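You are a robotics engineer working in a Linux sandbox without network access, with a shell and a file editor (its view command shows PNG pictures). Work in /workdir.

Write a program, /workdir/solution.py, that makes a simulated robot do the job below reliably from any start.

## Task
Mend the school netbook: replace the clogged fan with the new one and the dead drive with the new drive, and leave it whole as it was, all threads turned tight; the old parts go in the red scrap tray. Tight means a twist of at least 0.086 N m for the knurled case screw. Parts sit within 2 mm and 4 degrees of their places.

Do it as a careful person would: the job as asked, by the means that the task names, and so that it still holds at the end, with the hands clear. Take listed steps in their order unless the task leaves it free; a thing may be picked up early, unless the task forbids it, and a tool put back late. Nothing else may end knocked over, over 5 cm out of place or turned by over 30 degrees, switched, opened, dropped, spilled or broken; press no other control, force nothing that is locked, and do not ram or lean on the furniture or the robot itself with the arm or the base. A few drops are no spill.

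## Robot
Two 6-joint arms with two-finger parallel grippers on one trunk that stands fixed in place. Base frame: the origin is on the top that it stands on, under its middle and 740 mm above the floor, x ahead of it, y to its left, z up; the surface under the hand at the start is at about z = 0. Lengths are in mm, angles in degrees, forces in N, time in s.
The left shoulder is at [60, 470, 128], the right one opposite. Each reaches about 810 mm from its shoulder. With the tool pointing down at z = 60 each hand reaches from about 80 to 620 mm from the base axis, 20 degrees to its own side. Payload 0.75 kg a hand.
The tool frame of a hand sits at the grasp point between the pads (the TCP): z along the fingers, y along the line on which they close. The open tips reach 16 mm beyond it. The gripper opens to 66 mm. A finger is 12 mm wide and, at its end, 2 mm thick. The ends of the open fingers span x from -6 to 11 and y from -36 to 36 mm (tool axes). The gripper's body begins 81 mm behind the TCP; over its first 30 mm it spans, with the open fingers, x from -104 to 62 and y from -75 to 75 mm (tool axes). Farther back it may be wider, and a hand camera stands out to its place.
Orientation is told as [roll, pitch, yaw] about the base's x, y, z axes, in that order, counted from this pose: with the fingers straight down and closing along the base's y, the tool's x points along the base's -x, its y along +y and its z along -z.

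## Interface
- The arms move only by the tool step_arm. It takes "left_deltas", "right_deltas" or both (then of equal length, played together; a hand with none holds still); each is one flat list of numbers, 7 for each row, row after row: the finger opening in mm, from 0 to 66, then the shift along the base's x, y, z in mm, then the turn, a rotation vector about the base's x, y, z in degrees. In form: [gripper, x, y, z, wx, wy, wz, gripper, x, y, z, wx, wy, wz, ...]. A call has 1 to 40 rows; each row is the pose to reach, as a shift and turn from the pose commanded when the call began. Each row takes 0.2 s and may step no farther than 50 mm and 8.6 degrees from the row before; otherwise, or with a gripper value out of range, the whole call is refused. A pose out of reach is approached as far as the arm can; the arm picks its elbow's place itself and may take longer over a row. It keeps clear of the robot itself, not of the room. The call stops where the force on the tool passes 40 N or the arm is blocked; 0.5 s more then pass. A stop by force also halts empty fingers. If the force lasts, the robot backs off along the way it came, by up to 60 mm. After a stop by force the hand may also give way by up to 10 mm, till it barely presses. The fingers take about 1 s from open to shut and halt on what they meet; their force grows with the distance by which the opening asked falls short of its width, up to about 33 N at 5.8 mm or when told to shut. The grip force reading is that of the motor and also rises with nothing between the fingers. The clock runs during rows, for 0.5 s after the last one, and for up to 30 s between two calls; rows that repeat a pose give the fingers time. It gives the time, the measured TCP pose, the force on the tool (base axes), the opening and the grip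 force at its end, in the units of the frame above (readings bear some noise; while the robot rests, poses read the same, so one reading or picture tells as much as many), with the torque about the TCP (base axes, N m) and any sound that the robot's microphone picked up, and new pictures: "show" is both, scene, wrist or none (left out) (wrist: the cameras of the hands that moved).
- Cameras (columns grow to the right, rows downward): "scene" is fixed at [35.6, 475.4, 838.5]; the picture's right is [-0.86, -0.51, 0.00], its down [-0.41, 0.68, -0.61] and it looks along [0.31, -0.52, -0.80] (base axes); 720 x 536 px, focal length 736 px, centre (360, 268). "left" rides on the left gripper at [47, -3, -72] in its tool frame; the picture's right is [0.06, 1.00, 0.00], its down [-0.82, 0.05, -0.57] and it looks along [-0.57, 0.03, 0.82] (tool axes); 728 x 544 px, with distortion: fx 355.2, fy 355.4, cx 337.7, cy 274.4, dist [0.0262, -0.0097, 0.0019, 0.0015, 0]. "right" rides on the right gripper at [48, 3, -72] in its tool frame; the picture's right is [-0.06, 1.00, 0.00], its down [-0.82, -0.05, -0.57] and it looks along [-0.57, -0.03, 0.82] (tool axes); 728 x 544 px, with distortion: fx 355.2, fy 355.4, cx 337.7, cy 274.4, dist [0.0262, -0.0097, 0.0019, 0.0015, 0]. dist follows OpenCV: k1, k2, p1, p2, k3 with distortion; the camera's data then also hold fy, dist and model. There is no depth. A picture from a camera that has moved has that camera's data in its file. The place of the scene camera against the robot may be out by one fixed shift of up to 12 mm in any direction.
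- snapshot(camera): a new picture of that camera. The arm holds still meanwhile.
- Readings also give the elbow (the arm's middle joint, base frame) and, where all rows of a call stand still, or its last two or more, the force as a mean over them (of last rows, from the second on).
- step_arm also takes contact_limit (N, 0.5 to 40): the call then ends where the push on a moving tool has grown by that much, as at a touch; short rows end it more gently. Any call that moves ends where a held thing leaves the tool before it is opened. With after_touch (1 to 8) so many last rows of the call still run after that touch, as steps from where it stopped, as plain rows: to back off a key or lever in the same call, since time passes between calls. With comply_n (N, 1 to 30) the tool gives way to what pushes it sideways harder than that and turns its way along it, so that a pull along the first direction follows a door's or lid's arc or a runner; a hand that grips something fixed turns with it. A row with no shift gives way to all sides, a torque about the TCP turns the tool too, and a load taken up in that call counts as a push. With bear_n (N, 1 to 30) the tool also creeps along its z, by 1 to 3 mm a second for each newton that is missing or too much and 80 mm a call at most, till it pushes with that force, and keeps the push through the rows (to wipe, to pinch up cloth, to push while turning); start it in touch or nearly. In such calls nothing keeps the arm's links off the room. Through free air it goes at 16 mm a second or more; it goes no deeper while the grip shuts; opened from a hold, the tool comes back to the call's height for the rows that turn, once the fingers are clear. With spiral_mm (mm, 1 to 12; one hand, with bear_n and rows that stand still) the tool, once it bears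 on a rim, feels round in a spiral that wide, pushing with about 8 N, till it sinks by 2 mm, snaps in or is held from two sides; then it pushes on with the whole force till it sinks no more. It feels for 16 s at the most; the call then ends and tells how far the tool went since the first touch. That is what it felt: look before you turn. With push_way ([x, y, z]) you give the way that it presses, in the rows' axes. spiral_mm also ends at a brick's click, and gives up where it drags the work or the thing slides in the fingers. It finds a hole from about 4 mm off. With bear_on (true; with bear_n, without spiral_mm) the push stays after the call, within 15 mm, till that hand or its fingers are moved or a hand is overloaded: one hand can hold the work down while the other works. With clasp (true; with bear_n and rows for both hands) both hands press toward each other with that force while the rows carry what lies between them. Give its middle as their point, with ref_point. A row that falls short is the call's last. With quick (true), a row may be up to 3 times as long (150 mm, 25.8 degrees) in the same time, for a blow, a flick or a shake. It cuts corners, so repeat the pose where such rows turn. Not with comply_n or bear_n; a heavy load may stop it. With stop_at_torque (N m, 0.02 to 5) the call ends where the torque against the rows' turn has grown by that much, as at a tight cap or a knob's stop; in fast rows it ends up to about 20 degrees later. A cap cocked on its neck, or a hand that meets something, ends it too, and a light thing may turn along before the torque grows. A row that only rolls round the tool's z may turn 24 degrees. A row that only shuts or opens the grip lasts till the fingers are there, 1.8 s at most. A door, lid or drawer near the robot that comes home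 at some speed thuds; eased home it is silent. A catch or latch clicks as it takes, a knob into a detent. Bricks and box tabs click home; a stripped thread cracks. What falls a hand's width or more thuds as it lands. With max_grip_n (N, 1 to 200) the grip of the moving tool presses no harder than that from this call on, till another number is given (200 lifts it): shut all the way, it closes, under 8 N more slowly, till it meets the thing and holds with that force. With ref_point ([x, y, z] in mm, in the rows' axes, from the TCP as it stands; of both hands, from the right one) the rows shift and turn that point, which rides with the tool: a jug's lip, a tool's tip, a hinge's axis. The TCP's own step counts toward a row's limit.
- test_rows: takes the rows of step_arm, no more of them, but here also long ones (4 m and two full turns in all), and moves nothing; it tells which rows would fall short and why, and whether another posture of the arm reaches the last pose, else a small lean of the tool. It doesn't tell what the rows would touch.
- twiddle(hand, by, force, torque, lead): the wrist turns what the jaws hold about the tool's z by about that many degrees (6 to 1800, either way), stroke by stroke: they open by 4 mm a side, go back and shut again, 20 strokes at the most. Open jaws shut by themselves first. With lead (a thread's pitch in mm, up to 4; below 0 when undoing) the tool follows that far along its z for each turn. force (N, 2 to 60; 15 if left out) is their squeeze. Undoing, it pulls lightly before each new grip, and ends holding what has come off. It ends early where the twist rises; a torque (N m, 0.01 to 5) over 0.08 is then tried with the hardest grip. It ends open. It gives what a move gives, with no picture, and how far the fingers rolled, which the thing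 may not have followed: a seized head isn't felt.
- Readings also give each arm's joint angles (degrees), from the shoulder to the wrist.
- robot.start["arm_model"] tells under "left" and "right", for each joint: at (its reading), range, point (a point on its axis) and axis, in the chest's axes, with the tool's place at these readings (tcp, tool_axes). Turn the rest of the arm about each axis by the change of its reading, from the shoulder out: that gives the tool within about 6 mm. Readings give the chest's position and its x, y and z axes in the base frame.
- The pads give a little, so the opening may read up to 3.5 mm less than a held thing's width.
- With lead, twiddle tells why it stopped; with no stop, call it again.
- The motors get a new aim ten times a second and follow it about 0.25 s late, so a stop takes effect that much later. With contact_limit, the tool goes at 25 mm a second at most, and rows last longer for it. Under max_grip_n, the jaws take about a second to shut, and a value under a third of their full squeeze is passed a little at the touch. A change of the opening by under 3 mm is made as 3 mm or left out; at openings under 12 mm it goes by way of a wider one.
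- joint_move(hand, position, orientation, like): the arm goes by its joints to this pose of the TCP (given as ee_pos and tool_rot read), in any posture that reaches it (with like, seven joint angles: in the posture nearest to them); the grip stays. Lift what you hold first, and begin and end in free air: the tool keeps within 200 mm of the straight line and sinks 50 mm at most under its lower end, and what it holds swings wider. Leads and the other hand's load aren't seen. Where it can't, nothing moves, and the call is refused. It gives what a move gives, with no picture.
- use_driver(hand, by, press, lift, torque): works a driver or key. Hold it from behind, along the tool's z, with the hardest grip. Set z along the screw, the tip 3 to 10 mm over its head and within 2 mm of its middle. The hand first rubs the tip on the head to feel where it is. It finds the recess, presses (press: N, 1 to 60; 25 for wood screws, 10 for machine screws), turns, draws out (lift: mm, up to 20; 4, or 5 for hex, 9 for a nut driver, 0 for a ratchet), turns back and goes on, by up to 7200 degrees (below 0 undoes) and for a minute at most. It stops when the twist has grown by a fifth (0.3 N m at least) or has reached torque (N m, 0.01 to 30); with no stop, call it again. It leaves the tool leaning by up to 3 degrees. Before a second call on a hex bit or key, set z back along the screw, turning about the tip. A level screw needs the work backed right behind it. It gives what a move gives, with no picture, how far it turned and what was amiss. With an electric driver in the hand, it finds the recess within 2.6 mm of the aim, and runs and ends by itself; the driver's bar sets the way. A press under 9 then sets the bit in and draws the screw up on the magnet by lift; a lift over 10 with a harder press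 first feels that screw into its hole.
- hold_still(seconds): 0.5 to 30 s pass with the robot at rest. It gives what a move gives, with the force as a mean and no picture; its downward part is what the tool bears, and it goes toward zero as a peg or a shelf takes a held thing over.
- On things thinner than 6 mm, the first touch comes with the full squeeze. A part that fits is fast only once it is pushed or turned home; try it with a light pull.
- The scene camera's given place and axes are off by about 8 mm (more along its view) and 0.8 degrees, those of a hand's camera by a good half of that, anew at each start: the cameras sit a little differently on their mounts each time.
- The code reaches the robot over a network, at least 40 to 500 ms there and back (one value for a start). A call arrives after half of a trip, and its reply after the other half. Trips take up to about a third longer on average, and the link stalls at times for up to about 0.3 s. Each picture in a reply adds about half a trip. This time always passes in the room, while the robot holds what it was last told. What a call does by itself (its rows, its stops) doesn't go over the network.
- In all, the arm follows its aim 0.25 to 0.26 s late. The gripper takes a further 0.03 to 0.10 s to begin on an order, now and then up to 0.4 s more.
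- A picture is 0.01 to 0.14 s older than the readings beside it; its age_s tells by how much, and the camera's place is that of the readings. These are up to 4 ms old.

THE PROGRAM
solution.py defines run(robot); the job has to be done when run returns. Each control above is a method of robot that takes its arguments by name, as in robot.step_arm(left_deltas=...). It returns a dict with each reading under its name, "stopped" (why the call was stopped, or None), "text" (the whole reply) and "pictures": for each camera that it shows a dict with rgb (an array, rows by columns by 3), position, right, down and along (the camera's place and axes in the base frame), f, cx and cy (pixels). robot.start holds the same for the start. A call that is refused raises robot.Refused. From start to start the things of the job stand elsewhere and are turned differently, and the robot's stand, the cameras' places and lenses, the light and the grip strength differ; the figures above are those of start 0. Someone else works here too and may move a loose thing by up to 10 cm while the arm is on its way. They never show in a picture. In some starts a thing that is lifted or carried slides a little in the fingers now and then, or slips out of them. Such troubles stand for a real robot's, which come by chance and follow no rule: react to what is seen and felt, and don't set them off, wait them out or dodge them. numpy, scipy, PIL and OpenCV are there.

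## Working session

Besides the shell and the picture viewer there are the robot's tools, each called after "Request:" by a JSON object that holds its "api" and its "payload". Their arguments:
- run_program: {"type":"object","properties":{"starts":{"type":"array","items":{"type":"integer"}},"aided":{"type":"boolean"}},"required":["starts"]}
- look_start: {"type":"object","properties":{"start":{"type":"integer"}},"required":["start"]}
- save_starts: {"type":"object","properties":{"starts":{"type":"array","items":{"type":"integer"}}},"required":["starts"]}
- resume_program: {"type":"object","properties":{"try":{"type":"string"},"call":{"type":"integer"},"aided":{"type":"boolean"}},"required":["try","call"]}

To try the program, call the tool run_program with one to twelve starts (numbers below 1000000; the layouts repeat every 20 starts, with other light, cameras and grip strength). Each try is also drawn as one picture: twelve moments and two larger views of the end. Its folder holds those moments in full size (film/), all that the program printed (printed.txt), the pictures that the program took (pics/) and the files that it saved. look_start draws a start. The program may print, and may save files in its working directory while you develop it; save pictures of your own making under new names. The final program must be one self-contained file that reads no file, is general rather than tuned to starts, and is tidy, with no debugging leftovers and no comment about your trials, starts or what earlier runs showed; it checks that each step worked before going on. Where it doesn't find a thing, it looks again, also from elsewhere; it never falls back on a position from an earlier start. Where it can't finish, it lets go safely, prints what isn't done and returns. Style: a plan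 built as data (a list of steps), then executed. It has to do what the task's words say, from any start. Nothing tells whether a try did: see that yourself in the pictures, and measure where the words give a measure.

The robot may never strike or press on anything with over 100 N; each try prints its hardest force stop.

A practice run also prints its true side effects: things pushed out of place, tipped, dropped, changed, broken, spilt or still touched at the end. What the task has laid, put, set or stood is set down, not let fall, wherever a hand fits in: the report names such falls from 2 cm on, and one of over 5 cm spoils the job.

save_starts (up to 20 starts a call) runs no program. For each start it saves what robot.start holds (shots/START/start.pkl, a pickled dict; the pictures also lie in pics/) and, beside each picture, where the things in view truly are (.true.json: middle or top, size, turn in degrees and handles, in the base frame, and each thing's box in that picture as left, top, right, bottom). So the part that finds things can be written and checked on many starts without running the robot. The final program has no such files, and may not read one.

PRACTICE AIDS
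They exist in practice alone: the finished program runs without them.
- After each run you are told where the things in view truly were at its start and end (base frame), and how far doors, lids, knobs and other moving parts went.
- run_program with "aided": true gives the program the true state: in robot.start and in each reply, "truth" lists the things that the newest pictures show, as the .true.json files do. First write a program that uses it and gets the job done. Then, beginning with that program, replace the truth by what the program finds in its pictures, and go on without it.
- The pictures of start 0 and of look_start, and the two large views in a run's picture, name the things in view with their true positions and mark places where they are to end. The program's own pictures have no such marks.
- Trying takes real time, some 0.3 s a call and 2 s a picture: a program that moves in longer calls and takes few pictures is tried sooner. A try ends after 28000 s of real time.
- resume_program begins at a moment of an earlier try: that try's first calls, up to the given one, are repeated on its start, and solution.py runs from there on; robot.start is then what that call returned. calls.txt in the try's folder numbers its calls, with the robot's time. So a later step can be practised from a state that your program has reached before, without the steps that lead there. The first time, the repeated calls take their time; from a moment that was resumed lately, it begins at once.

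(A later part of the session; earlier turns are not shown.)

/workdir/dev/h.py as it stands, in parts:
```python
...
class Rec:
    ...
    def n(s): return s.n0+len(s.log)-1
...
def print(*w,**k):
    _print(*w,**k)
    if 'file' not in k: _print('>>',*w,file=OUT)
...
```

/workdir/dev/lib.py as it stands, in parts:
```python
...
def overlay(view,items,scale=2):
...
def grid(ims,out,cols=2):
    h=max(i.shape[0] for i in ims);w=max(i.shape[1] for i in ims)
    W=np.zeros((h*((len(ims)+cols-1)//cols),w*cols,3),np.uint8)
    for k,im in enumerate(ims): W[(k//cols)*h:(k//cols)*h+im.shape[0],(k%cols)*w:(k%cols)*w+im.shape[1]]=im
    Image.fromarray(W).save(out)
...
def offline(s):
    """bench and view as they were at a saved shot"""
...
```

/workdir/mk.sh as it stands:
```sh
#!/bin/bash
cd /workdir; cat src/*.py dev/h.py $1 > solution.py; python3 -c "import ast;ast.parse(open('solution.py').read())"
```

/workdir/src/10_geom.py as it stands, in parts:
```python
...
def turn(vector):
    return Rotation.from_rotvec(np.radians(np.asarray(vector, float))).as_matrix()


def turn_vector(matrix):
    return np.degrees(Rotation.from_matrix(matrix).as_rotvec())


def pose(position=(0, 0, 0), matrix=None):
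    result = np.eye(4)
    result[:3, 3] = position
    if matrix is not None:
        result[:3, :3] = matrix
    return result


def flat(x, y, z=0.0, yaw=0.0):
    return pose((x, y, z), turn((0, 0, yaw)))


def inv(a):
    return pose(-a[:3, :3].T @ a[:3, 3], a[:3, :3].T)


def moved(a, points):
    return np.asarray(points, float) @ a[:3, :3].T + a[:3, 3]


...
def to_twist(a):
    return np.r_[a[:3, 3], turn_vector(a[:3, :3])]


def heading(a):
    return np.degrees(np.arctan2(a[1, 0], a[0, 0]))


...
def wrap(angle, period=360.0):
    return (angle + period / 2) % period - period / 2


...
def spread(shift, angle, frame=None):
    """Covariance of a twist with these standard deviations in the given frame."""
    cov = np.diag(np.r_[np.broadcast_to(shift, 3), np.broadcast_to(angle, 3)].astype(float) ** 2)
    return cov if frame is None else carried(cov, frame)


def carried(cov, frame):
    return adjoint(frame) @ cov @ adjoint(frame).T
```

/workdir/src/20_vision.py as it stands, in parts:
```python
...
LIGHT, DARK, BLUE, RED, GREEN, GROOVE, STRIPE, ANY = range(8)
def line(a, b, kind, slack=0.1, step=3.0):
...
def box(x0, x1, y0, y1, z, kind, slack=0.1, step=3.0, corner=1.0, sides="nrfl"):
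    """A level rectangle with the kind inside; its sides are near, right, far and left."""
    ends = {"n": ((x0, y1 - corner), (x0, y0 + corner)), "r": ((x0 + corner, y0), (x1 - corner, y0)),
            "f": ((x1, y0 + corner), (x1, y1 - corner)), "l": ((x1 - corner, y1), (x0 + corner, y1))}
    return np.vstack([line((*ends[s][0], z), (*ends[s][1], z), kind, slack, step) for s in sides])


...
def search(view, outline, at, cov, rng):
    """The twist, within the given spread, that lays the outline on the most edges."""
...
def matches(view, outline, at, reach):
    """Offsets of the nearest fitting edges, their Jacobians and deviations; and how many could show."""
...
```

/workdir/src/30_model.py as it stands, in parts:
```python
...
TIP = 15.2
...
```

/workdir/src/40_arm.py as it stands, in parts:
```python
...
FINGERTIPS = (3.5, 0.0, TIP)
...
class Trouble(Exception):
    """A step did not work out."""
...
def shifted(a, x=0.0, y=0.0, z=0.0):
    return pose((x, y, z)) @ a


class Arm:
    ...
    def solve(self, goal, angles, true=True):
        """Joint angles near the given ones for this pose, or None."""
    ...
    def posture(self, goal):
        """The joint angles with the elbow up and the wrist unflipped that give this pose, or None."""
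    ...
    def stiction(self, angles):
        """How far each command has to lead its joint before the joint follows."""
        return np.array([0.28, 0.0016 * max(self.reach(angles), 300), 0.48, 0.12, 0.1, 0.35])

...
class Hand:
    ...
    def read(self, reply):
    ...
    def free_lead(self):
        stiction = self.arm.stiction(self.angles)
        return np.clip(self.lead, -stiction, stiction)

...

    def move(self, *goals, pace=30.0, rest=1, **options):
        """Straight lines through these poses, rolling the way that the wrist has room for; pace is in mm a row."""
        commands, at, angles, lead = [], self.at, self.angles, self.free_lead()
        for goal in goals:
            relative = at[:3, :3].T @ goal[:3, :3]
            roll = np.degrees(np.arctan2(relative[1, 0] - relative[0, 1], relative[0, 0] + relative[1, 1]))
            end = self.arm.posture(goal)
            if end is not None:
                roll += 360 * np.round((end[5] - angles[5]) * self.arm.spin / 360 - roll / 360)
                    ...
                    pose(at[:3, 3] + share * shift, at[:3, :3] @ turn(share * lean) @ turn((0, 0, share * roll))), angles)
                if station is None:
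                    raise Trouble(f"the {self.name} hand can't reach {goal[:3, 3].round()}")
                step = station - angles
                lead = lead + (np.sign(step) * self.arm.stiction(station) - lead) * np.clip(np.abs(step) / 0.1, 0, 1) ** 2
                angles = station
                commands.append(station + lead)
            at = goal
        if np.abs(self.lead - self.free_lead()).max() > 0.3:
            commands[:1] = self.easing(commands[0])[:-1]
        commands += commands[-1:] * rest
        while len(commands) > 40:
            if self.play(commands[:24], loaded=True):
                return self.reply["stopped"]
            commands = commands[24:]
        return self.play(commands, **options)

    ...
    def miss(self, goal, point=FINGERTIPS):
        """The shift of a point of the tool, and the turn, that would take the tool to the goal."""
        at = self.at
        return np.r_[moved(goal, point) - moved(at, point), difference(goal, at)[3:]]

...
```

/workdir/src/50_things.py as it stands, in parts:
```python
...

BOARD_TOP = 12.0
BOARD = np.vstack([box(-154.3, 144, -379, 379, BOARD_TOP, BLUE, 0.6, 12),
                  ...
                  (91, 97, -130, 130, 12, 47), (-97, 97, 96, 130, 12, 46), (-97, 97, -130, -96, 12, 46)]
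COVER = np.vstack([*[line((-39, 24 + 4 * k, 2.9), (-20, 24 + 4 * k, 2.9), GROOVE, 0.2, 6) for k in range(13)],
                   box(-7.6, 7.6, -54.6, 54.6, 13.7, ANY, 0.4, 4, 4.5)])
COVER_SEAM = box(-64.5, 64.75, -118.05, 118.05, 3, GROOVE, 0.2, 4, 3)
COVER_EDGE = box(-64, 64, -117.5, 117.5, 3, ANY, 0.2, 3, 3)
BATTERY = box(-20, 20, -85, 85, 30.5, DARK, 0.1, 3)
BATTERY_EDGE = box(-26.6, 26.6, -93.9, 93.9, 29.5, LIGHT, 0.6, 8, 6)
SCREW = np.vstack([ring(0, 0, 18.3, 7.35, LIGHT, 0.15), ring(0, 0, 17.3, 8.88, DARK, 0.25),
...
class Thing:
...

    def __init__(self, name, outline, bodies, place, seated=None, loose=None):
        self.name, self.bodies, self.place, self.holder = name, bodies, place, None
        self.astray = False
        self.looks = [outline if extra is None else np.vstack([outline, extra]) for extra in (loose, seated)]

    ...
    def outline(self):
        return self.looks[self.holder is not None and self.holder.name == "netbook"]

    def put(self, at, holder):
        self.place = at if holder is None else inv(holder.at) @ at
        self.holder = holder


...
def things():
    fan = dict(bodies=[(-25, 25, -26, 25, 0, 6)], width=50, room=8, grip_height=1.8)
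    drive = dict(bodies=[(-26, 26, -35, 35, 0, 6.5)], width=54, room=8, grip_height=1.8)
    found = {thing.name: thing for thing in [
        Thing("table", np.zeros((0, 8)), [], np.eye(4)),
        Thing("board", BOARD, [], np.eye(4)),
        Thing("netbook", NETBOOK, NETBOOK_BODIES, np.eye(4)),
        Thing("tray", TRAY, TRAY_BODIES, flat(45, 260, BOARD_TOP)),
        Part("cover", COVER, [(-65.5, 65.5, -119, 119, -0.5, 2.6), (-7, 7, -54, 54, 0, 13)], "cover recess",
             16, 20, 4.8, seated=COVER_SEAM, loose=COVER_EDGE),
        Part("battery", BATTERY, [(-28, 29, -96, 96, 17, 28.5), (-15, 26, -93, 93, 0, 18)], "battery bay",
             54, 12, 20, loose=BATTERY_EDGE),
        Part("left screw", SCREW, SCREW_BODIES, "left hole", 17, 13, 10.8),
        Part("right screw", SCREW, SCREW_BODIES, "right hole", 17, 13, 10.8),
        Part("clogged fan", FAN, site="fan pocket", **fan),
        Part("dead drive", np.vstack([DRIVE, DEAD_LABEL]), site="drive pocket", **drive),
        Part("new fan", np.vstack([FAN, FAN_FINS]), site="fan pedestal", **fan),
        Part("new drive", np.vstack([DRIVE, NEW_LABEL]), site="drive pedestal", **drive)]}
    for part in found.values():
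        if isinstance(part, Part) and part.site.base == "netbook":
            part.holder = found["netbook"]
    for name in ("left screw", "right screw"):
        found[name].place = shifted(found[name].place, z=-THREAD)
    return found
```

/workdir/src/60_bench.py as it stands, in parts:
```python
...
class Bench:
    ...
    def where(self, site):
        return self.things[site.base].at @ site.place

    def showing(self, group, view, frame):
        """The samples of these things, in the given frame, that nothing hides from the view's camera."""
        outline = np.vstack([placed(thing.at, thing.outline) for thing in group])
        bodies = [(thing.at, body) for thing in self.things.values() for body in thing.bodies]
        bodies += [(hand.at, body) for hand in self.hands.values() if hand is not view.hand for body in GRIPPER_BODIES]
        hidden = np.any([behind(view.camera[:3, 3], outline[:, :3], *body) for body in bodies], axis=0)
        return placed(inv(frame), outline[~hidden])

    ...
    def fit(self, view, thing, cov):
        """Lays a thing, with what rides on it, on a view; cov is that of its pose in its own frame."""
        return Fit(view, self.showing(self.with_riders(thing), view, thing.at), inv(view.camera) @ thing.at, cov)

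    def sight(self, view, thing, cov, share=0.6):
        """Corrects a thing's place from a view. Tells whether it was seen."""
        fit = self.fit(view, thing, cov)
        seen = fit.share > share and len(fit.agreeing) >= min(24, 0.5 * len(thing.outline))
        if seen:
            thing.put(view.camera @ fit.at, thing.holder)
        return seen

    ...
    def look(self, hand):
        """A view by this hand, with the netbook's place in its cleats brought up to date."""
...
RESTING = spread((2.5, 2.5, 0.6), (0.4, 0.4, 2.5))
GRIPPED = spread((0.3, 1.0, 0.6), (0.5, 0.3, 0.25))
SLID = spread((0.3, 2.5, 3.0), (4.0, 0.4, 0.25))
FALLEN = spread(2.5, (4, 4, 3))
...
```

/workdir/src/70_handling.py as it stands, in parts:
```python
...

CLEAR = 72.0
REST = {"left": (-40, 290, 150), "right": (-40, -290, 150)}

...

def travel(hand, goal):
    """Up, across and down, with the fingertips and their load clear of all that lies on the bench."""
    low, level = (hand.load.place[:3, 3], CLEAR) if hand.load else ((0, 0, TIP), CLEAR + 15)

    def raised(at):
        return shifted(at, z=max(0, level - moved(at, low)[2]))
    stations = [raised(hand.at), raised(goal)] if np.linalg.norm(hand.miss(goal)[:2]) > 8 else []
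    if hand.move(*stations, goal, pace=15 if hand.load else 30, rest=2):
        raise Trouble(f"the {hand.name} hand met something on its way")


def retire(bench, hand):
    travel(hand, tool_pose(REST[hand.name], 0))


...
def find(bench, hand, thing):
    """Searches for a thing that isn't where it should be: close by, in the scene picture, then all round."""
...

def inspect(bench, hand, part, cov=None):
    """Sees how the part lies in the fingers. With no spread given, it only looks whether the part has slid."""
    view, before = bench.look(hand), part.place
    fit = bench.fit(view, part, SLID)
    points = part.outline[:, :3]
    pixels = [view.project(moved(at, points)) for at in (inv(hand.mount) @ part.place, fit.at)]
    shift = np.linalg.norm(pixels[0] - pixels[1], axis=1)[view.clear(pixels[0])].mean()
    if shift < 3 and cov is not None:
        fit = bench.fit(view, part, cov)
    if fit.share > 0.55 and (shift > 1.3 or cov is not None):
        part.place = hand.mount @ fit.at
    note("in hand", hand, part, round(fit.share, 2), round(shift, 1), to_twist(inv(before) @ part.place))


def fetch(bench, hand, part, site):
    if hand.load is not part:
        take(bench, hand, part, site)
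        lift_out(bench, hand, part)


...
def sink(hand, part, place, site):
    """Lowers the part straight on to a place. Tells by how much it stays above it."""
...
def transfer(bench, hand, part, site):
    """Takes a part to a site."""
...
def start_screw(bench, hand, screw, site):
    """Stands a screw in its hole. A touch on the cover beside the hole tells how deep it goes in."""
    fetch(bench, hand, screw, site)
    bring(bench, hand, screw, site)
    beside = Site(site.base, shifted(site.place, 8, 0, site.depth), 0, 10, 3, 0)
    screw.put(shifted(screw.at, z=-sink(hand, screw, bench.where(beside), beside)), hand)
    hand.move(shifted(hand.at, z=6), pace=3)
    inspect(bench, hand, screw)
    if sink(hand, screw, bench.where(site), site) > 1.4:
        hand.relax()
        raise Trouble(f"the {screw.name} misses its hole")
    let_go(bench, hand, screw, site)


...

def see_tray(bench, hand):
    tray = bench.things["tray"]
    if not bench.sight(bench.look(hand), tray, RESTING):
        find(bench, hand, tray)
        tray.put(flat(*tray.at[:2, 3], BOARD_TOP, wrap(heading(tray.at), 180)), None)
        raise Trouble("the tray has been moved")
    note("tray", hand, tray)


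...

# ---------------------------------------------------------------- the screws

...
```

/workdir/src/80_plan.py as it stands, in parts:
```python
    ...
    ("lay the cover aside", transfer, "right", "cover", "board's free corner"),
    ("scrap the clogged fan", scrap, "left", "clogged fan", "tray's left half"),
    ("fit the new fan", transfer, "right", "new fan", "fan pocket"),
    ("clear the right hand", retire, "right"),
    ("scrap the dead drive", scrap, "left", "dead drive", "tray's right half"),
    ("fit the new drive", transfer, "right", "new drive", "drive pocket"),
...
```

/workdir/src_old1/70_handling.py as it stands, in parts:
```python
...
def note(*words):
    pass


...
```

```bash
cd /workdir && cat > dev/t2.py <<'E'
import os; os.environ['PARTS']='10,20,30,40,50,60'
from lib import *
ims=[]
for st in range(6):
  S=pickle.load(open(f'runs/023_start{st}/shots.pkl','rb'))
  for i,s in enumerate(S[:60]):
    held=[k for k,h in s['holders'].items() if h==s['h']]
    if not held or held[0] not in('cover','battery'): continue
    b,v=offline(s); t=b.things[held[0]]
    out=[]
    for cov in (GRIPPED,SLID):
        f=b.fit(v,t,cov); out.append(f'{len(f.agreeing)}/{f.shown} {to_twist(inv(t.at)@v.camera@f.at).round(1)}')
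    print(st,i,held[0],*out)
    if st in(0,5) and i==48:
        o=b.showing([t],v,t.at)
        for cov in (GRIPPED,SLID):
            f=b.fit(v,t,cov); ims.append(overlay(v,[(o,f.at,f.agreeing)],1)[::-1,::-1])
grid(ims,'v/a.png')
E
python3 dev/t2.py
```

```text
0 10 battery 119/124 [-0.   0.7  0.   0.5  0.  -0.2] 119/124 [-0.   0.6  0.1  0.6  0.1 -0.2]
0 11 battery 122/124 [-0. -0.  0.  0.  0. -0.] 122/124 [-0.  -0.1  0.   0.1  0.1 -0. ]
0 48 cover 79/107 [-0.  -0.9 -0.   0.3  0.1  0.1] 80/99 [-0.1  3.8  4.2  1.   0.3 -0.1]
0 49 cover 86/99 [-0.  -0.1 -0.2 -0.   0.1 -0. ] 102/106 [ 0.1 -4.8 -4.  -0.6 -0.   0.1]
1 10 battery 127/134 [-0.1  0.8 -0.2  0.8 -0.   0.4] 127/135 [-0.1  0.8 -0.2  0.9 -0.   0.4]
1 11 battery 133/135 [-0.  -0.1 -0.   0.1  0.  -0. ] 133/135 [-0.  -0.1 -0.   0.1  0.  -0. ]
1 48 cover 82/123 [-0.1 -0.2 -0.  -0.   0.1  0. ] 85/114 [-0.2  4.3  3.7  0.6  0.3 -0.1]
1 49 cover 91/114 [-0.1  0.2  0.6  0.3  0.2 -0. ] 116/123 [ 0.1 -4.3 -3.4 -0.5 -0.   0. ]
2 10 battery 123/132 [ 0.   0.3  0.2  0.  -0.   0. ] 123/132 [ 0.   0.3  0.2  0.  -0.   0. ]
2 11 battery 132/132 [ 0. -0. -0. -0. -0. -0.] 132/132 [ 0. -0. -0. -0. -0. -0.]
2 48 cover 86/127 [-0.   0.2  0.4  0.3 -0.2 -0. ] 99/118 [-0.4  4.3  2.1  0.   0.5 -0.1]
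2 49 cover 93/120 [-0.3 -0.2 -1.3 -0.5  0.3 -0.1] 124/128 [ 0.1 -4.3 -2.7 -0.2 -0.5  0. ]
3 10 battery 121/128 [-0.1  0.4 -0.2 -0.1  0.  -0.2] 121/129 [-0.1  0.5 -0.2 -0.2  0.  -0.2]
3 11 battery 55/130 [-0.7 -0.  -0.5 -0.1 -0.3  0.1] 130/130 [-0.  -0.1 -5.2 -0.4  0.   0.1]
3 48 cover 80/117 [-0.1 -0.3  0.   0.3  0.1  0.1] 98/114 [-0.3  0.4  1.3  0.8  0.6 -0. ]
3 49 cover 99/114 [-0.   0.  -0.1 -0.1  0.2  0.1] 100/114 [ 0.   0.  -0.1 -0.1  0.2  0.1]
4 15 battery 120/130 [-0.  -0.7  0.4 -1.4  0.  -0.2] 120/130 [-0.1 -0.5  0.3 -1.6  0.  -0.2]
4 16 battery 130/130 [-0.  -0.1 -0.   0.   0.  -0. ] 130/130 [-0.  -0.1 -0.   0.   0.  -0. ]
4 57 cover 100/114 [ 0.1  0.2  0.6  0.4 -0.3 -0. ] 99/116 [-0.1  0.2  0.2  0.2 -0.1  0. ]
4 58 cover 91/116 [-0.2 -0.1 -0.3 -0.1  0.   0. ] 91/116 [-0.1 -0.1 -0.3 -0.1  0.   0. ]
5 10 battery 125/135 [-0.   0.4 -0.   0.1  0.  -0.2] 125/135 [-0.   0.5 -0.   0.1  0.  -0.2]
5 11 battery 132/135 [-0. -0. -0.  0.  0. -0.] 132/135 [-0.  -0.  -0.   0.   0.1 -0. ]
5 48 cover 87/121 [-0.1 -0.2  0.1  0.2  0.  -0. ] 111/118 [-0.3  0.   2.   1.1  0.3  0. ]
5 49 cover 113/121 [ 0.3 -0.3 -1.8 -0.8 -0.4 -0.1] 113/121 [ 0.2 -0.3 -1.9 -0.8 -0.4 -0. ]
```

View /workdir/v/a.png

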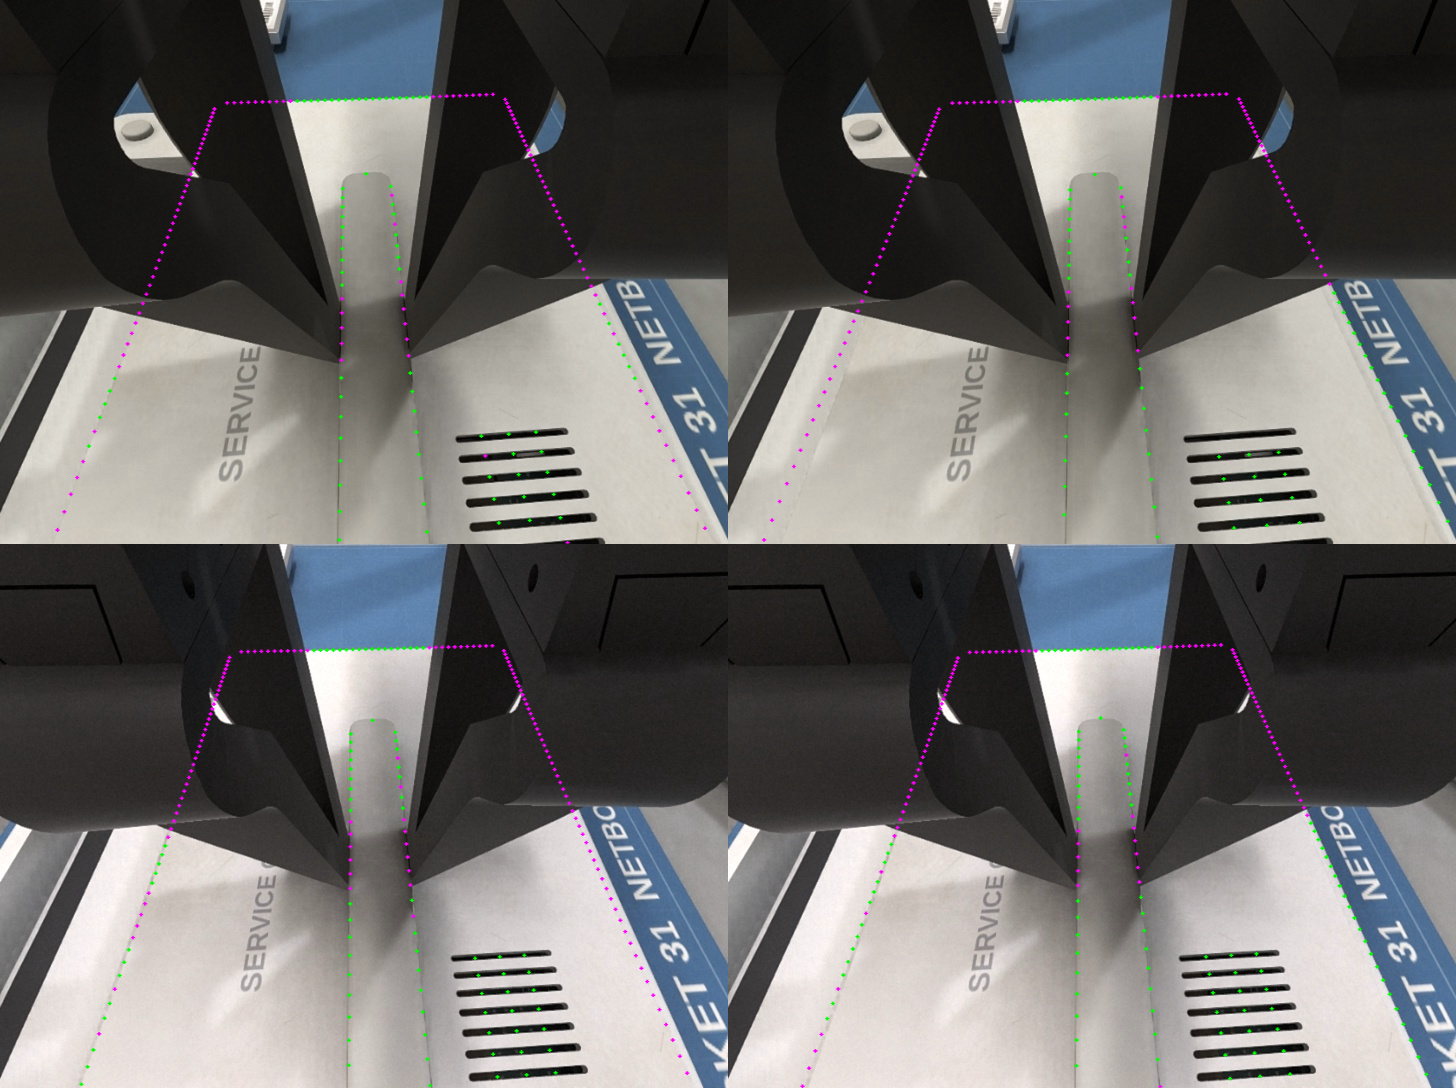

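```bash
cd /workdir && python3 - <<'E'
import re
p='src/50_things.py'; s=open(p).read()
s=s.replace('''COVER = np.vstack([*[line((-39, 24 + 4 * k, 2.9), (-20, 24 + 4 * k, 2.9), GROOVE, 0.2, 6) for k in range(13)],
                   box(-7.6, 7.6, -54.6, 54.6, 13.7, ANY, 0.4, 4, 4.5)])
''','''COVER = np.vstack([*[line((-39, y, 2.9), (-20, y, 2.9), GROOVE, 0.2, 6) for y in range(24, 73, 4)],
                   *[box(-42, -17, y - 1, y + 1, 2.9, DARK, 0.15, corner=0.5, sides="nf") for y in range(24, 73, 4)],
                   box(-7.6, 7.6, -54.6, 54.6, 13.7, ANY, 0.4, 4, 4.5)])
''')
s=s.replace('''COVER_EDGE = box(-64, 64, -117.5, 117.5, 3, ANY, 0.2, 3, 3)
''','''COVER_EDGE = box(-64, 64, -117.5, 117.5, 3, ANY, 0.2, 3, 3)
COVER_ENDS = box(-64, 64, -117.5, 117.5, 3, ANY, 0.2, 3, 3, "rl")
''')
s=s.replace('''place, seated=None, loose=None):''','''place, loose=None, seated=None, held=None):''')
s=s.replace('''for extra in (loose, seated)]''','''for extra in (loose, seated, held)]''')
s=s.replace('''        return self.looks[self.holder is not None and self.holder.name == "netbook"]''','''        loose, seated, held = self.looks
        return loose if self.holder is None else seated if self.holder.name == "netbook" else held''')
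s=s.replace("seated=COVER_SEAM, loose=COVER_EDGE)","loose=COVER_EDGE, seated=COVER_SEAM, held=COVER_ENDS)")
s=s.replace("54, 12, 20, loose=BATTERY_EDGE)","54, 12, 20, loose=BATTERY_EDGE, held=BATTERY_EDGE)")
open(p,'w').write(s)
E
python3 dev/t2.py | grep cover; cat > dev/t3.py <<'E'
import os; os.environ['PARTS']='10,20,30,40,50,60'
from lib import *
# measure vent ends on the seated/parked cover
for st in range(6):
  S=pickle.load(open(f'runs/023_start{st}/shots.pkl','rb'))
  for i,s in enumerate(S[:62]):
    if s['h']!='right' or i<44 or s['holders']['cover']=='right': continue
    b,v=offline(s); t=b.things['cover']; o=b.showing([t],v,t.at); f=b.fit(v,t,RESTING)
    idx,off,J,dev,_=matches(v,o,f.at,4)
    mm=off/np.linalg.norm(J[:,:2],axis=1)
    e=o[idx,6]==DARK
    print(st,i,round(f.share,2),len(f.agreeing),[ (int(m.sum()),round(float(np.median(mm[m])),2)) for m in (e&(o[idx,0]<-30),e&(o[idx,0]>-30)) if m.any()])
E
python3 dev/t3.py
```

```text
0 48 cover 74/80 [-0.1 -0.2  0.2  0.2  0.1  0.1] 77/80 [ 0.  -0.1  2.   1.1  0.2  0. ]
0 49 cover 64/73 [ 0.   0.1 -0.2 -0.1  0.  -0.1] 69/74 [ 0.1 -0.8 -1.8 -0.7  0.1 -0.1]
1 48 cover 88/95 [-0.1 -0.   0.2  0.   0.1  0. ] 86/95 [-0.   0.2  1.8  0.7  0.2  0. ]
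1 49 cover 81/84 [ 0.3 -0.1 -0.7 -0.3 -0.  -0.1] 82/87 [ 0.1 -0.2 -1.4 -0.6  0.1 -0. ]
2 48 cover 88/93 [-0.1  0.1  0.1  0.1 -0.1 -0. ] 88/92 [-0.1  0.4  1.4  0.7 -0.2 -0.1]
2 49 cover 80/85 [ 0.2 -0.  -0.5 -0.2 -0.1 -0. ] 79/85 [ 0.2 -0.1 -0.7 -0.3 -0.1 -0. ]
3 48 cover 78/88 [-0.1  0.3  0.1  0.2  0.   0.1] 85/87 [-0.   0.5  1.7  0.9  0.1 -0. ]
3 49 cover 74/86 [ 0.1 -0.  -0.  -0.   0.  -0. ] 74/86 [ 0.1 -0.  -0.  -0.   0.  -0. ]
4 57 cover 75/94 [-0.1  0.2  0.4  0.3 -0.   0. ] 79/91 [ 0.   0.3  1.6  0.8 -0.  -0.1]
4 58 cover 61/91 [-0.1  0.   0.3  0.2  0.  -0. ] 67/91 [-0.   0.1  1.2  0.6  0.1 -0.1]
5 48 cover 84/92 [-0.1 -0.2  0.1  0.2 -0.   0. ] 90/92 [-0.  -0.1  1.5  0.9  0.  -0. ]
5 49 cover 84/91 [ 0.2 -0.1 -0.4 -0.2 -0.1 -0.1] 84/91 [ 0.1 -0.1 -0.7 -0.3 -0.  -0.1]
0 45 0.94 128 [(6, -0.87), (6, 0.02)]
0 46 0.97 125 [(6, -0.05), (6, 0.01)]
0 47 0.98 119 [(5, 0.06), (5, 0.11)]
0 50 0.95 146 [(6, -0.9), (5, 0.05)]
1 45 0.94 147 [(8, -0.71), (8, 0.05)]
1 46 0.93 140 [(8, -0.75), (8, 0.02)]
1 47 0.94 135 [(8, 0.13), (7, 0.07)]
1 50 0.94 164 [(8, -0.83), (8, 0.08)]
2 45 0.94 145 [(8, -0.77), (8, 0.03)]
2 46 0.97 144 [(8, -0.58), (7, 0.03)]
2 47 0.96 136 [(7, 0.1), (7, 0.09)]
2 50 0.95 162 [(7, -0.91), (7, 0.08)]
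3 45 0.94 140 [(8, -0.85), (7, 0.03)]
3 46 0.97 138 [(7, 0.0), (7, 0.06)]
3 47 0.95 127 [(6, 0.08), (6, 0.09)]
3 50 0.96 152 [(7, -0.96), (6, 0.05)]
4 54 0.93 143 [(8, -0.79), (8, 0.02)]
4 55 0.92 131 [(7, 0.23), (7, 0.05)]
4 56 0.91 118 [(7, 0.39), (6, 0.06)]
4 59 0.92 158 [(8, -0.9), (8, 0.13)]
5 45 0.94 145 [(9, -0.77), (8, 0.04)]
5 46 0.97 138 [(7, -0.87), (7, 0.04)]
5 47 0.98 135 [(7, -0.03), (7, 0.05)]
5 50 0.92 158 [(8, -0.9), (8, 0.06)]
```

```bash
cd /workdir && python3 - <<'E'
import re
def sub(p,a,b):
    s=open(p).read(); assert s.count(a)==1,(p,a,s.count(a)); open(p,'w').write(s.replace(a,b))
sub('src/50_things.py','''                   *[box(-42, -17, y - 1, y + 1, 2.9, DARK, 0.15, corner=0.5, sides="nf") for y in range(24, 73, 4)],
''','''                   *[line((-41.5, y + 1, 2.9), (-41.5, y - 1, 2.9), DARK, 0.5) for y in range(24, 73, 4)],
                   *[line((-17, y - 1, 2.9), (-17, y + 1, 2.9), DARK, 0.1) for y in range(24, 73, 4)],
''')
sub('src/60_bench.py','''SLID = spread((0.3, 2.5, 3.0), (4.0, 0.4, 0.25))''','''STILL = spread(0.1, 0.1)
SLID = spread((0.3, 1.2, 3.0), (4.0, 0.4, 0.25))''')
s=open('src/70_handling.py').read()
a=s.index('def inspect('); b=s.index('def fetch(')
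s=s[:a]+'''def inspect(bench, hand, part, cov=STILL):
    """Sees how the part lies in the fingers: as it did, within this spread, or has it slid?"""
    view, before = bench.look(hand), part.place
    kept, slid = (bench.fit(view, part, carried(each, flat(0, 0, part.grip_height))) for each in (cov, SLID))
    fit = slid if len(slid.agreeing) > 1.15 * len(kept.agreeing) + 2 else kept
    if fit.share > 0.55:
        part.place = hand.mount @ fit.at
    note("in hand", hand, part, len(kept.agreeing), len(slid.agreeing), fit.shown, to_twist(inv(before) @ part.place))
    return view


'''+s[b:]
a=s.index('def travel('); b=s.index('def retire(')
s=s[:a]+'''def extents(at, bodies):
    """The lowest and the highest corners of upright boxes round these bodies."""
    corners = np.array([moved(at, list(itertools.product(*np.reshape(body, (3, 2))))) for body in bodies])
    return corners.min(1), corners.max(1)


def headroom(bench, hand, at):
    """How far the hand has to rise from this pose to pass over what lies there. A load is kept low."""
    if not hand.load:
        return HIGH - moved(at, FINGERTIPS)[2]
    fingers = (-12, 12, -hand.width / 2 - 10, hand.width / 2 + 10, TIP - 1, TIP)
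    low, high = np.hstack([extents(at @ hand.load.place, hand.load.bodies), extents(at, [fingers])])
    rise = FITTINGS_TOP - low[:, 2].min()
    for thing in bench.things.values():
        if thing.bodies and thing is not hand.load:
            for start, end in zip(*extents(thing.at, thing.bodies)):
                over = np.all((low[:, :2] < end[:2] + 12) & (high[:, :2] > start[:2] - 12), axis=1)
                rise = (end[2] - low[over, 2]).max(initial=rise)
    return rise + CLEAR


def travel(bench, hand, goal):
    """Up, across and down, with the fingertips and their load clear of all that lies on the bench."""
    pace, stations = 15 if hand.load else 30, []
    if np.linalg.norm(hand.miss(goal)[:2]) > 8:
        stations = np.array([hand.at, *hand.line(hand.at, hand.angles, goal, 0.68 * pace)])
        heights = stations[:, 2, 3] + [max(0, headroom(bench, hand, at)) for at in stations]
        apart = np.linalg.norm(stations[:, None, :2, 3] - stations[None, :, :2, 3], axis=2)
        stations[:, 2, 3] = (heights - apart).max(1)
    if hand.move(*stations, goal, pace=pace, rest=2):
        raise Trouble(f"the {hand.name} hand met something on its way")


'''+s[b:]
s=re.sub(r'(?<!def )travel\((?!bench)',r'travel(bench, ',s)
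s=s.replace('CLEAR = 72.0\n','HIGH, CLEAR = 87.0, 13.0\n')
a=s.index('def see_tray('); b=s.index('# ---------------------------------------------------------------- the screws')
s=s[:a]+'''def find_tray(bench, hand, tray):
    if tray.astray or not bench.sight(bench.look(hand), tray, RESTING):
        find(bench, hand, tray)
        tray.put(flat(*tray.at[:2, 3], max(tray.at[2, 3], 0), wrap(heading(tray.at), 180)), None)
        tray.astray = False


def scrap(bench, hand, part, tray, site):
    """Lays an old part in the tray. If the tray is gone meanwhile, the part is put back for the search."""
    if not hand.load:
        retire(bench, hand)
        find_tray(bench, hand, tray)
    fetch(bench, hand, part, site)
    travel(bench, hand, tray.at @ flat(0, -55, 35) @ inv(part.place))
    if not bench.sight(inspect(bench, hand, part), tray, RESTING):
        transfer(bench, hand, part, part.site)
        raise Trouble("the tray has been moved")
    note("tray", hand, tray)
    transfer(bench, hand, part, site)


'''+s[b:]
open('src/70_handling.py','w').write(s)
s=open('src/80_plan.py').read()
s=s.replace('travel(hand','travel(bench, hand').replace('''"clogged fan", "tray's left half"),''','''"clogged fan", "tray", "tray's left half"),
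    ("clear the left hand", retire, "left"),''').replace('''"dead drive", "tray's right half"),''','''"dead drive", "tray", "tray's right half"),
    ("clear the left hand", retire, "left"),''')
open('src/80_plan.py','w').write(s)
sub('src/50_things.py','BOARD_TOP = 12.0','BOARD_TOP, FITTINGS_TOP = 12.0, 22.0')
s=open('src/40_arm.py').read()
a=s.index('    def move('); b=s.index('        if np.abs(self.lead - self.free_lead())')
s=s[:a]+'''    def line(self, at, angles, goal, pace):
        """Poses on the straight line to the goal, rolling the way that the wrist has room for."""
        relative = at[:3, :3].T @ goal[:3, :3]
        roll = np.degrees(np.arctan2(relative[1, 0] - relative[0, 1], relative[0, 0] + relative[1, 1]))
        end = self.arm.posture(goal)
        if end is not None:
            roll += 360 * np.round((end[5] - angles[5]) * self.arm.spin / 360 - roll / 360)
        lean = turn_vector(relative @ turn((0, 0, -roll)))
        shift = goal[:3, 3] - at[:3, 3]
        count = int(np.ceil(max(np.linalg.norm(shift) / pace, np.hypot(np.linalg.norm(lean), roll) / 6.5) - 0.01))
        return [pose(at[:3, 3] + share * shift, at[:3, :3] @ turn(share * lean) @ turn((0, 0, share * roll)))
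                for share in np.linspace(0, 1, max(count, 1) + 1)[1:]]

    def move(self, *goals, pace=30.0, rest=1, **options):
        """Straight lines through these poses; pace is in mm a row."""
        commands, at, angles, lead = [], self.at, self.angles, self.free_lead()
        for goal in goals:
            for at in self.line(at, angles, goal, pace):
                station = self.arm.solve(at, angles)
                if station is None:
                    raise Trouble(f"the {self.name} hand can't reach {goal[:3, 3].round()}")
                step = station - angles
                lead = lead + (np.sign(step) * self.arm.stiction(station) - lead) * np.clip(np.abs(step) / 0.1, 0, 1) ** 2
                angles = station
                commands.append(station + lead)
'''+s[b:]
open('src/40_arm.py','w').write(s)
E
grep -n "travel(" src/*.py | head -20; python3 dev/t2.py | grep cover | head -4
cat > dev/r.py <<'E'
RESUME=('023_start0',9)
E
./mk.sh dev/r.py; grep "== 9" runs/023_start0/notes.txt
```

```text
src/70_handling.py:51:def travel(bench, hand, goal):
src/70_handling.py:64:    travel(bench, hand, tool_pose(REST[hand.name], 0))
src/70_handling.py:85:            travel(bench, hand, goal)
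src/70_handling.py:115:    travel(bench, hand, shifted(part.at @ grip, z=above + 30))
src/70_handling.py:171:    travel(bench, hand, shifted(bench.where(site), z=site.depth + 14) @ inv(part.place))
src/70_handling.py:229:    travel(bench, hand, shifted(place, y=20 * hand.side, z=45))
src/70_handling.py:265:    travel(bench, hand, tray.at @ flat(0, -55, 35) @ inv(part.place))
src/70_handling.py:302:    travel(bench, hand, shifted(over_screw(hand, screw, wrist), z=40))
src/80_plan.py:12:            travel(bench, hand, goal)
0 48 cover 76/80 [-0.1 -0.1  0.4  0.3  0.1  0.1] 76/80 [-0.  -0.1  1.   0.6  0.1  0.1]
0 49 cover 67/73 [ 0.   0.  -0.3 -0.1  0.  -0.1] 70/73 [ 0.  -0.1 -2.7 -1.3  0.   0. ]
1 48 cover 87/95 [-0.1  0.   0.5  0.1  0.1  0. ] 87/96 [-0.1  0.1  1.   0.4  0.1 -0. ]
1 49 cover 75/84 [ 0.2 -0.  -0.3 -0.1  0.  -0.1] 81/88 [ 0.1 -0.2 -2.2 -1.   0.  -0. ]
== 9 scrap the clogged fan call 305 t=500.9
```

```bash
cd /workdir && sed -i 's/def line(self, at/def path(self, at/; s/self\.line(at/self.path(at/' src/40_arm.py && sed -i 's/hand\.line(/hand.path(/' src/70_handling.py && ./mk.sh dev/r.py && cat > n.sh <<'E'
#!/bin/bash
# n.sh RUN [pattern-to-keep]
cut -c1-175 /workdir/runs/$1/notes.txt | grep -v "on screw" | sed 's/  */ /g; s/\[ /[/g' | grep -E "${2:-.}"
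E
chmod +x n.sh
```

```text
(no output)
```

Request:
{"api": "resume_program", "payload": {"try": "023_start0", "call": 305, "aided": true}}

```text
start 0: the program ran to its end; ended at 988 s after 379 calls; force stops 3, the hardest at 42 N; side effects: nbk screw2 is still touched; picture: runs/024_start0/film.png
truly, at the start (base frame, mm): new fan middle [410.0, -195.0, 25.0], turned -90.0 degrees; new drive middle [410.0, -300.0, 24.0], turned -90.0 degrees; service cover middle [322.0, 5.0, 54.0], turned -90.0 degrees; knurled case screw middle [277.0, 108.0, 52.0], turned -90.0 degrees; knurled case screw middle [277.0, -98.0, 52.0], turned -90.0 degrees; long-life battery middle [407.0, 5.0, 47.0], turned -90.0 degrees; clogged fan middle [320.0, 55.0, 41.0], turned -90.0 degrees; scrap tray top [390.0, 265.0, 16.0], turned -90.0 degrees; school netbook middle [345.0, 5.0, 33.0], turned -90.0 degrees; blue work board middle [340.0, 5.0, 11.0], turned -90.0 degrees; red scrap tray middle [390.0, 265.0, 23.0], turned -90.0 degrees; netbook leaflet middle [604.0, 41.0, 133.0], turned -90.0 degrees
truly, at the end (base frame, mm): service cover middle [323.0, 4.0, 54.0], turned -90.0 degrees; knurled case screw middle [255.0, 251.0, 24.0], turned -75.0 degrees; knurled case screw middle [337.0, -113.0, 62.0], turned -76.0 degrees; long-life battery middle [118.0, -171.0, 15.0], turned -70.0 degrees; clogged fan middle [391.0, 307.0, 21.0], turned -90.0 degrees; dead drive middle [391.0, 231.0, 20.0], turned -90.0 degrees; scrap tray top [391.0, 265.0, 16.0], turned -90.0 degrees; school netbook middle [346.0, 5.0, 33.0], turned -90.0 degrees; blue work board middle [340.0, 5.0, 11.0], turned -90.0 degrees; netbook leaflet middle [604.0, 41.0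, 133.0], turned -90.0 degrees; red scrap tray middle [391.0, 265.0, 23.0], turned -90.0 degrees
start the right screw: the right screw misses its hole
start the right screw: the right screw misses its hole
start the right screw: the right screw misses its hole
start the right screw: the right screw misses its hole
start the right screw: the right screw misses its hole
start the right screw: the right screw misses its hole
Not done: start the right screw; start the left screw; tighten the left screw; clear the left hand; tighten the right screw; put the battery in; clear the right hand
```

```bash
cd /workdir && ./n.sh 024_start0 | head -80
```

```text
== 9 scrap the clogged fan call 305 t=501.1
[318] gripped L48.8 clogged fan [-25.4 50.3 35.9 -0.0 0.5 0.2] T[-26,50,41]y0t0 [0.3 0.5 0.1 -0.4 -0.3 -0.0] [0.3 0.5 0.1 -0.3 -0.4 -0.0]
 drag 7.3/0 6.0/1 2.2/-1 -0.4/-1
[322] lifted L48.8 clogged fan [-24.8 49.5 45.3 -0.2 0.3 0.2] T[-26,50,50]y0t0 True [-0.6 0.7 -0.4 0.2 0.1 -0.1]
[323] in hand L48.8 clogged fan [-25.0 49.4 45.2 -0.3 0.3 0.2] T[-26,50,50]y0t0 66 66 66 [-0.0 0.1 0.2 -0.0 -0.0 0.0]
[325] in hand L48.8 clogged fan [45.7 204.9 45.8 0.3 0.0 -0.4] T[45,205,51]y0t0 66 66 66 [0.0 -0.0 0.0 0.0 -0.0 0.0]
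[325] tray L48.8 tray [45.0 259.7 12.1 0.1 -0.1 -0.1] T[45,260,23]y0t0
[327] in hand L48.8 clogged fan [42.0 302.1 29.8 0.0 -0.1 -0.2] T[42,302,35]y0t0 66 66 66 [-0.0 -0.0 0.0 -0.0 -0.0 0.0]
 drag -1.7/-2 -1.6/1 -1.4/4
[331] down L48.8 clogged fan [45.0 302.6 16.1 0.3 0.0 0.0] T[45,303,21]y0t0 [-0.0 -0.9 0.1 -0.1 -0.1 -0.1]
[335] let go L57.8 clogged fan [45.3 302.5 16.4 0.1 0.1 -0.0] T[45,303,21]y0t0 True [0.3 0.8 0.2 -0.1 0.2 0.0]
== 10 clear the left hand call 335 t=540.6
== 11 fit the new fan call 336 t=545.5
[353] gripped R48.8 new fan [64.7 -200.0 20.2 -0.2 0.7 0.0] T[64,-201,25]y0t0 [-0.1 -1.3 -0.3 0.0 -0.4 0.1] [0.8 -0.7 -0.1 0.2 -0.6 0.0]
 drag 6.1/0 3.5/1 0.7/1 -0.1/0
[357] lifted R48.8 new fan [64.5 -200.4 29.3 -0.3 0.7 -0.0] T[64,-201,34]y0t0 True [0.2 0.3 -0.1 0.1 -0.0 0.1]
[358] in hand R48.8 new fan [64.7 -200.9 29.4 -0.4 0.6 -0.1] T[64,-201,34]y0t0 96 96 96 [-0.0 -0.7 0.2 -0.1 -0.1 -0.0]
[360] in hand R48.8 new fan [-27.7 51.5 52.1 -0.4 0.0 0.2] T[-28,51,57]y0t1 96 96 96 [-0.0 -0.0 0.0 -0.0 -0.0 -0.0]
 drag -1.9/-6 -1.9/-2 -1.9/4 -2.2/-4 -2.1/-4 -2.1/-3 -2.1/-1 -1.9/1 -1.9/2 -1.8/6 -1.8/11
[375] down R48.8 new fan [-24.8 51.1 36.3 0.2 0.1 0.0] T[-25,51,41]y0t0 [-0.5 -0.6 -0.3 -0.2 -0.1 0.0]
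[379] let go R57.8 new fan [-24.9 50.8 35.9 -0.3 0.1 0.1] T[-25,51,41]y0t0 True [0.5 0.4 -0.1 -0.3 0.1 -0.0]
== 12 clear the right hand call 379 t=599.8
== 13 scrap the dead drive call 380 t=605.6
[410] gripped L52.9 dead drive [-24.4 -34.5 36.0 -0.0 -0.1 0.2] T[-25,-37,40]y0t0 [-1.1 1.8 -1.9 0.3 0.3 -0.1] [-0.7 2.0 -2.0 0.3 0.3 -0.0]
 drag 4.6/-0 2.1/2 -0.3/1
[413] lifted L52.9 dead drive [-24.3 -33.8 45.3 0.1 -0.0 0.2] T[-25,-37,49]y0t0 True [-0.1 -0.7 -0.3 -0.1 -0.1 -0.0]
[414] in hand L52.9 dead drive [-24.7 -34.0 45.5 0.1 0.0 0.2] T[-25,-37,49]y0t0 131 131 144 [-0.1 -0.4 0.5 -0.0 0.1 -0.1]
[416] in hand L52.9 dead drive [44.1 203.8 45.9 -0.1 -0.3 0.1] T[44,201,50]y0t0 133 134 144 [-0.0 -0.0 0.0 -0.0 0.0 -0.0]
[416] tray L52.9 tray [45.4 260.2 12.0 0.1 -0.1 -0.1] T[45,260,23]y0t0
 no fix #20
[418] in hand L52.9 dead drive [44.7 231.8 28.1 0.0 -0.2 -0.2] T[45,229,32]y0t0 131 131 144 [-0.0 0.0 0.0 0.0 0.0 -0.0]
 drag -1.8/3 -1.6/4
[422] down L52.9 dead drive [46.3 229.7 16.0 -0.1 -0.4 0.1] T[46,227,20]y0t0 [-1.0 0.5 -0.1 0.2 0.2 -0.2]
[426] let go L61.9 dead drive [46.4 229.8 16.2 0.2 0.1 0.2] T[46,227,20]y0t0 True [1.1 -0.3 0.2 0.1 0.3 0.2]
== 14 clear the left hand call 426 t=664.5
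== 15 fit the new drive call 427 t=669.5
[442] gripped R52.9 new drive [65.8 -301.7 20.1 -0.2 0.3 -0.1] T[65,-305,24]y0t0 [-0.9 -0.0 -0.7 -0.3 -0.2 0.1] [-0.6 0.2 -0.9 -0.2 -0.3 0.1]
 drag 7.4/2 4.2/2 0.9/2 -0.3/1
[446] lifted R52.9 new drive [66.6 -301.9 29.4 -0.4 0.2 0.1] T[66,-306,34]y0t0 True [-0.8 0.2 -0.3 0.2 0.1 -0.2]
[447] in hand R52.9 new drive [66.5 -302.5 29.7 -0.5 0.1 0.0] T[66,-306,34]y0t0 119 119 119 [-0.2 -0.6 0.3 -0.1 -0.0 -0.1]
[449] in hand R52.9 new drive [-23.4 -34.0 53.0 -0.1 0.3 0.2] T[-24,-37,57]y0t0 119 119 119 [-0.0 -0.0 0.0 -0.0 -0.0 -0.0]
 drag -5.1/-2 -2.1/-4 -1.4/-4 -1.4/-2 -1.4/0 -1.5/2 -1.5/3 -1.4/4 -1.4/5 -1.4/6 -1.4/7 -1.2/8
[467] down R52.9 new drive [-24.7 -33.7 35.7 0.0 -0.2 0.1] T[-25,-37,40]y0t0 [-0.5 -0.7 0.3 -0.0 0.2 0.1]
[471] let go R61.9 new drive [-25.1 -34.0 35.7 -0.2 0.2 0.1] T[-25,-37,40]y0t0 True [0.1 0.6 -0.3 -0.2 0.2 -0.1]
== 16 put the cover on call 471 t=725.6
 no fix #28
 no fix #29
 no fix #30
[482] gripped R15.1 cover [-67.1 -264.4 11.3 0.1 -0.0 0.4] T[-68,-264,19]y0t0 [-0.6 0.0 0.7 0.1 -0.0 -0.1] [-1.0 0.3 0.9 0.2 0.1 -0.1]
 drag 6.7/2 4.4/3 1.5/3 -0.7/2
[486] lifted R15.1 cover [-66.8 -264.0 20.9 0.1 0.0 0.4] T[-67,-264,29]y0t0 True [-0.3 -0.4 -0.7 -0.0 -0.0 0.0]
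 no fix #31
[487] in hand R15.1 cover [-66.8 -263.3 21.2 0.1 0.0 0.3] T[-67,-264,29]y0t0 76 75 79 [-0.1 0.6 0.3 -0.1 0.0 -0.1]
[489] in hand R15.1 cover [-24.5 -2.1 60.8 -0.4 0.1 0.0] T[-25,-2,68]y0t0 74 74 78 [-0.0 -0.0 0.0 -0.0 0.0 -0.0]
 drag -1.9/-1 -1.5/5 -1.5/6 -1.5/7 -1.5/5 -1.5/3 -1.5/1 -1.5/4 -1.5/6 -1.5/8
[500] down R15.1 cover [-23.7 0.8 47.0 0.1 -0.1 0.3] T[-24,0,54]y0t0 [-0.1 -0.5 0.0 -0.1 0.1 -0.1]
[504] let go R36.1 cover [-24.1 -0.1 46.3 -0.2 0.3 -0.1] T[-24,0,54]y0t0 True [-0.3 -0.4 -0.7 -0.2 0.3 -0.2]
== 17 clear the right hand call 504 t=770.6
== 18 start the right screw call 505 t=775.5
 no fix #35
 no fix #36
[518] gripped L16.2 right screw [-89.1 189.2 15.1 0.0 -0.0 0.1] T[-89,190,24]y15t0 [-1.3 -0.6 -0.7 0.1 0.1 -0.3] [-0.8 -0.2 -0.7 0.2 0.0 -0.1]
 drag 7.7/0 3.4/-4 1.9/-1 -0.8/-2
[523] lifted L16.2 right screw [-88.5 189.8 26.5 -0.6 -0.3 15.9] T[-89,190,35]y30t1 True [-0.3 0.3 -0.8 0.3 0.1 -0.2]
[524] in hand L16.2 right screw [-88.8 190.1 26.5 -0.7 -0.3 15.9] T[-89,190,35]y30t1 25 28 31 [-0.1 0.5 0.0 -0.0 -0.0 0.0]
[526] in hand L16.2 right screw [-70.5 -101.3 61.1 0.8 0.0 0.5] T[-71,-101,70]y15t1 30 30 31 [0.0 -0.0 -0.0 0.0 -0.0 0.0]
 drag -1.8/-10 -1.7/-16 -1.7/-15 -1.7/-8 -1.7/-6 -1.7/-10 -1.4/-13 -1.7/-13 -1.7/-9 -1.7/-6 -1.7/-2 -1.7/1 -1.7/-5 -1.6/-1 -1.6/4
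[542] down L16.2 right screw [-59.6 -103.1 50.1 -0.1 0.0 0.3] T[-60,-102,59]y15t0 [-0.1 0.4 -0.1 0.1 -0.0 -0.0]
[544] in hand L16.2 right screw [-71.2 -101.5 65.1 1.0 0.3 0.7] T[-61,-102,64]y15t0 0 2 18 [0.0 0.0 0.0 0.0 -0.0 0.0]
 drag -6.8/9
[558] down L16.2 right screw [-66.7 -102.4 52.1 0.2 -0.2 0.4] T[-56,-104,59]y16t14 [-0.8 -0.2 -5.3 -0.2 0.2 -0.1]
>> start the right screw: the right screw misses its hole
[561] in hand L16.2 right screw [-66.8 -99.9 52.4 1.0 0.2 0.6] T[-56,-101,59]y16t14 1 2 18 [0.0 0.0 0.0 0.0 -0.0 0.0]
 drag -3.5/1 -3.5/9
[567] down L16.2 right screw [-57.8 -104.9 51.9 -0.5 -0.5 0.1] T[-48,-107,59]y15t15 [-1.7 2.3 -1.9 0.5 0.5 0.2]
[569] in hand L16.2 right screw [-66.5 -99.4 50.4 1.3 0.3 0.6] T[-47,-107,59]y15t14 0 0 2 [0.0 0.0 0.0 0.0 -0.0 0.0]
 drag -4.9/-8 -4.9/-8 -4.8/-7 -4.8/-2 -4.8/4
[589] down L16.2 right screw [-66.3 -103.1 50.1 -0.2 -0.0 0.5] T[-47,-110,59]y15t16 [-1.3 0.5 -3.3 0.2 0.0 -0.1]
>> start the right screw: the right screw misses its hole
[592] in hand L16.2 right screw [-70.1 -105.5 66.5 -0.4 -0.2 0.6] T[-51,-113,76]y15t16 0 0 2 [0.0 0.0 0.0 0.0 -0.0 0.0]
```

```bash
cd /workdir && python3 - <<'E'
def sub(p,a,b):
    s=open(p).read(); assert s.count(a)==1,(p,a,s.count(a)); open(p,'w').write(s.replace(a,b))
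sub('src/70_handling.py','''    screw.put(shifted(screw.at, z=-sink(hand, screw, bench.where(beside), beside)), hand)
''','''    above = sink(hand, screw, bench.where(beside), beside)
    screw.put(shifted(screw.at, z=-above), hand)
''')
E
echo "RESUME=('024_start0',18)" > dev/r.py; ./mk.sh dev/r.py; sed -n '504,507p' runs/024_start0/calls.txt | cut -c1-100
```

```text
504 770.8 s snapshot
505 775.5 s step_arm
506 777.1 s step_arm
507 781.4 s step_arm
```

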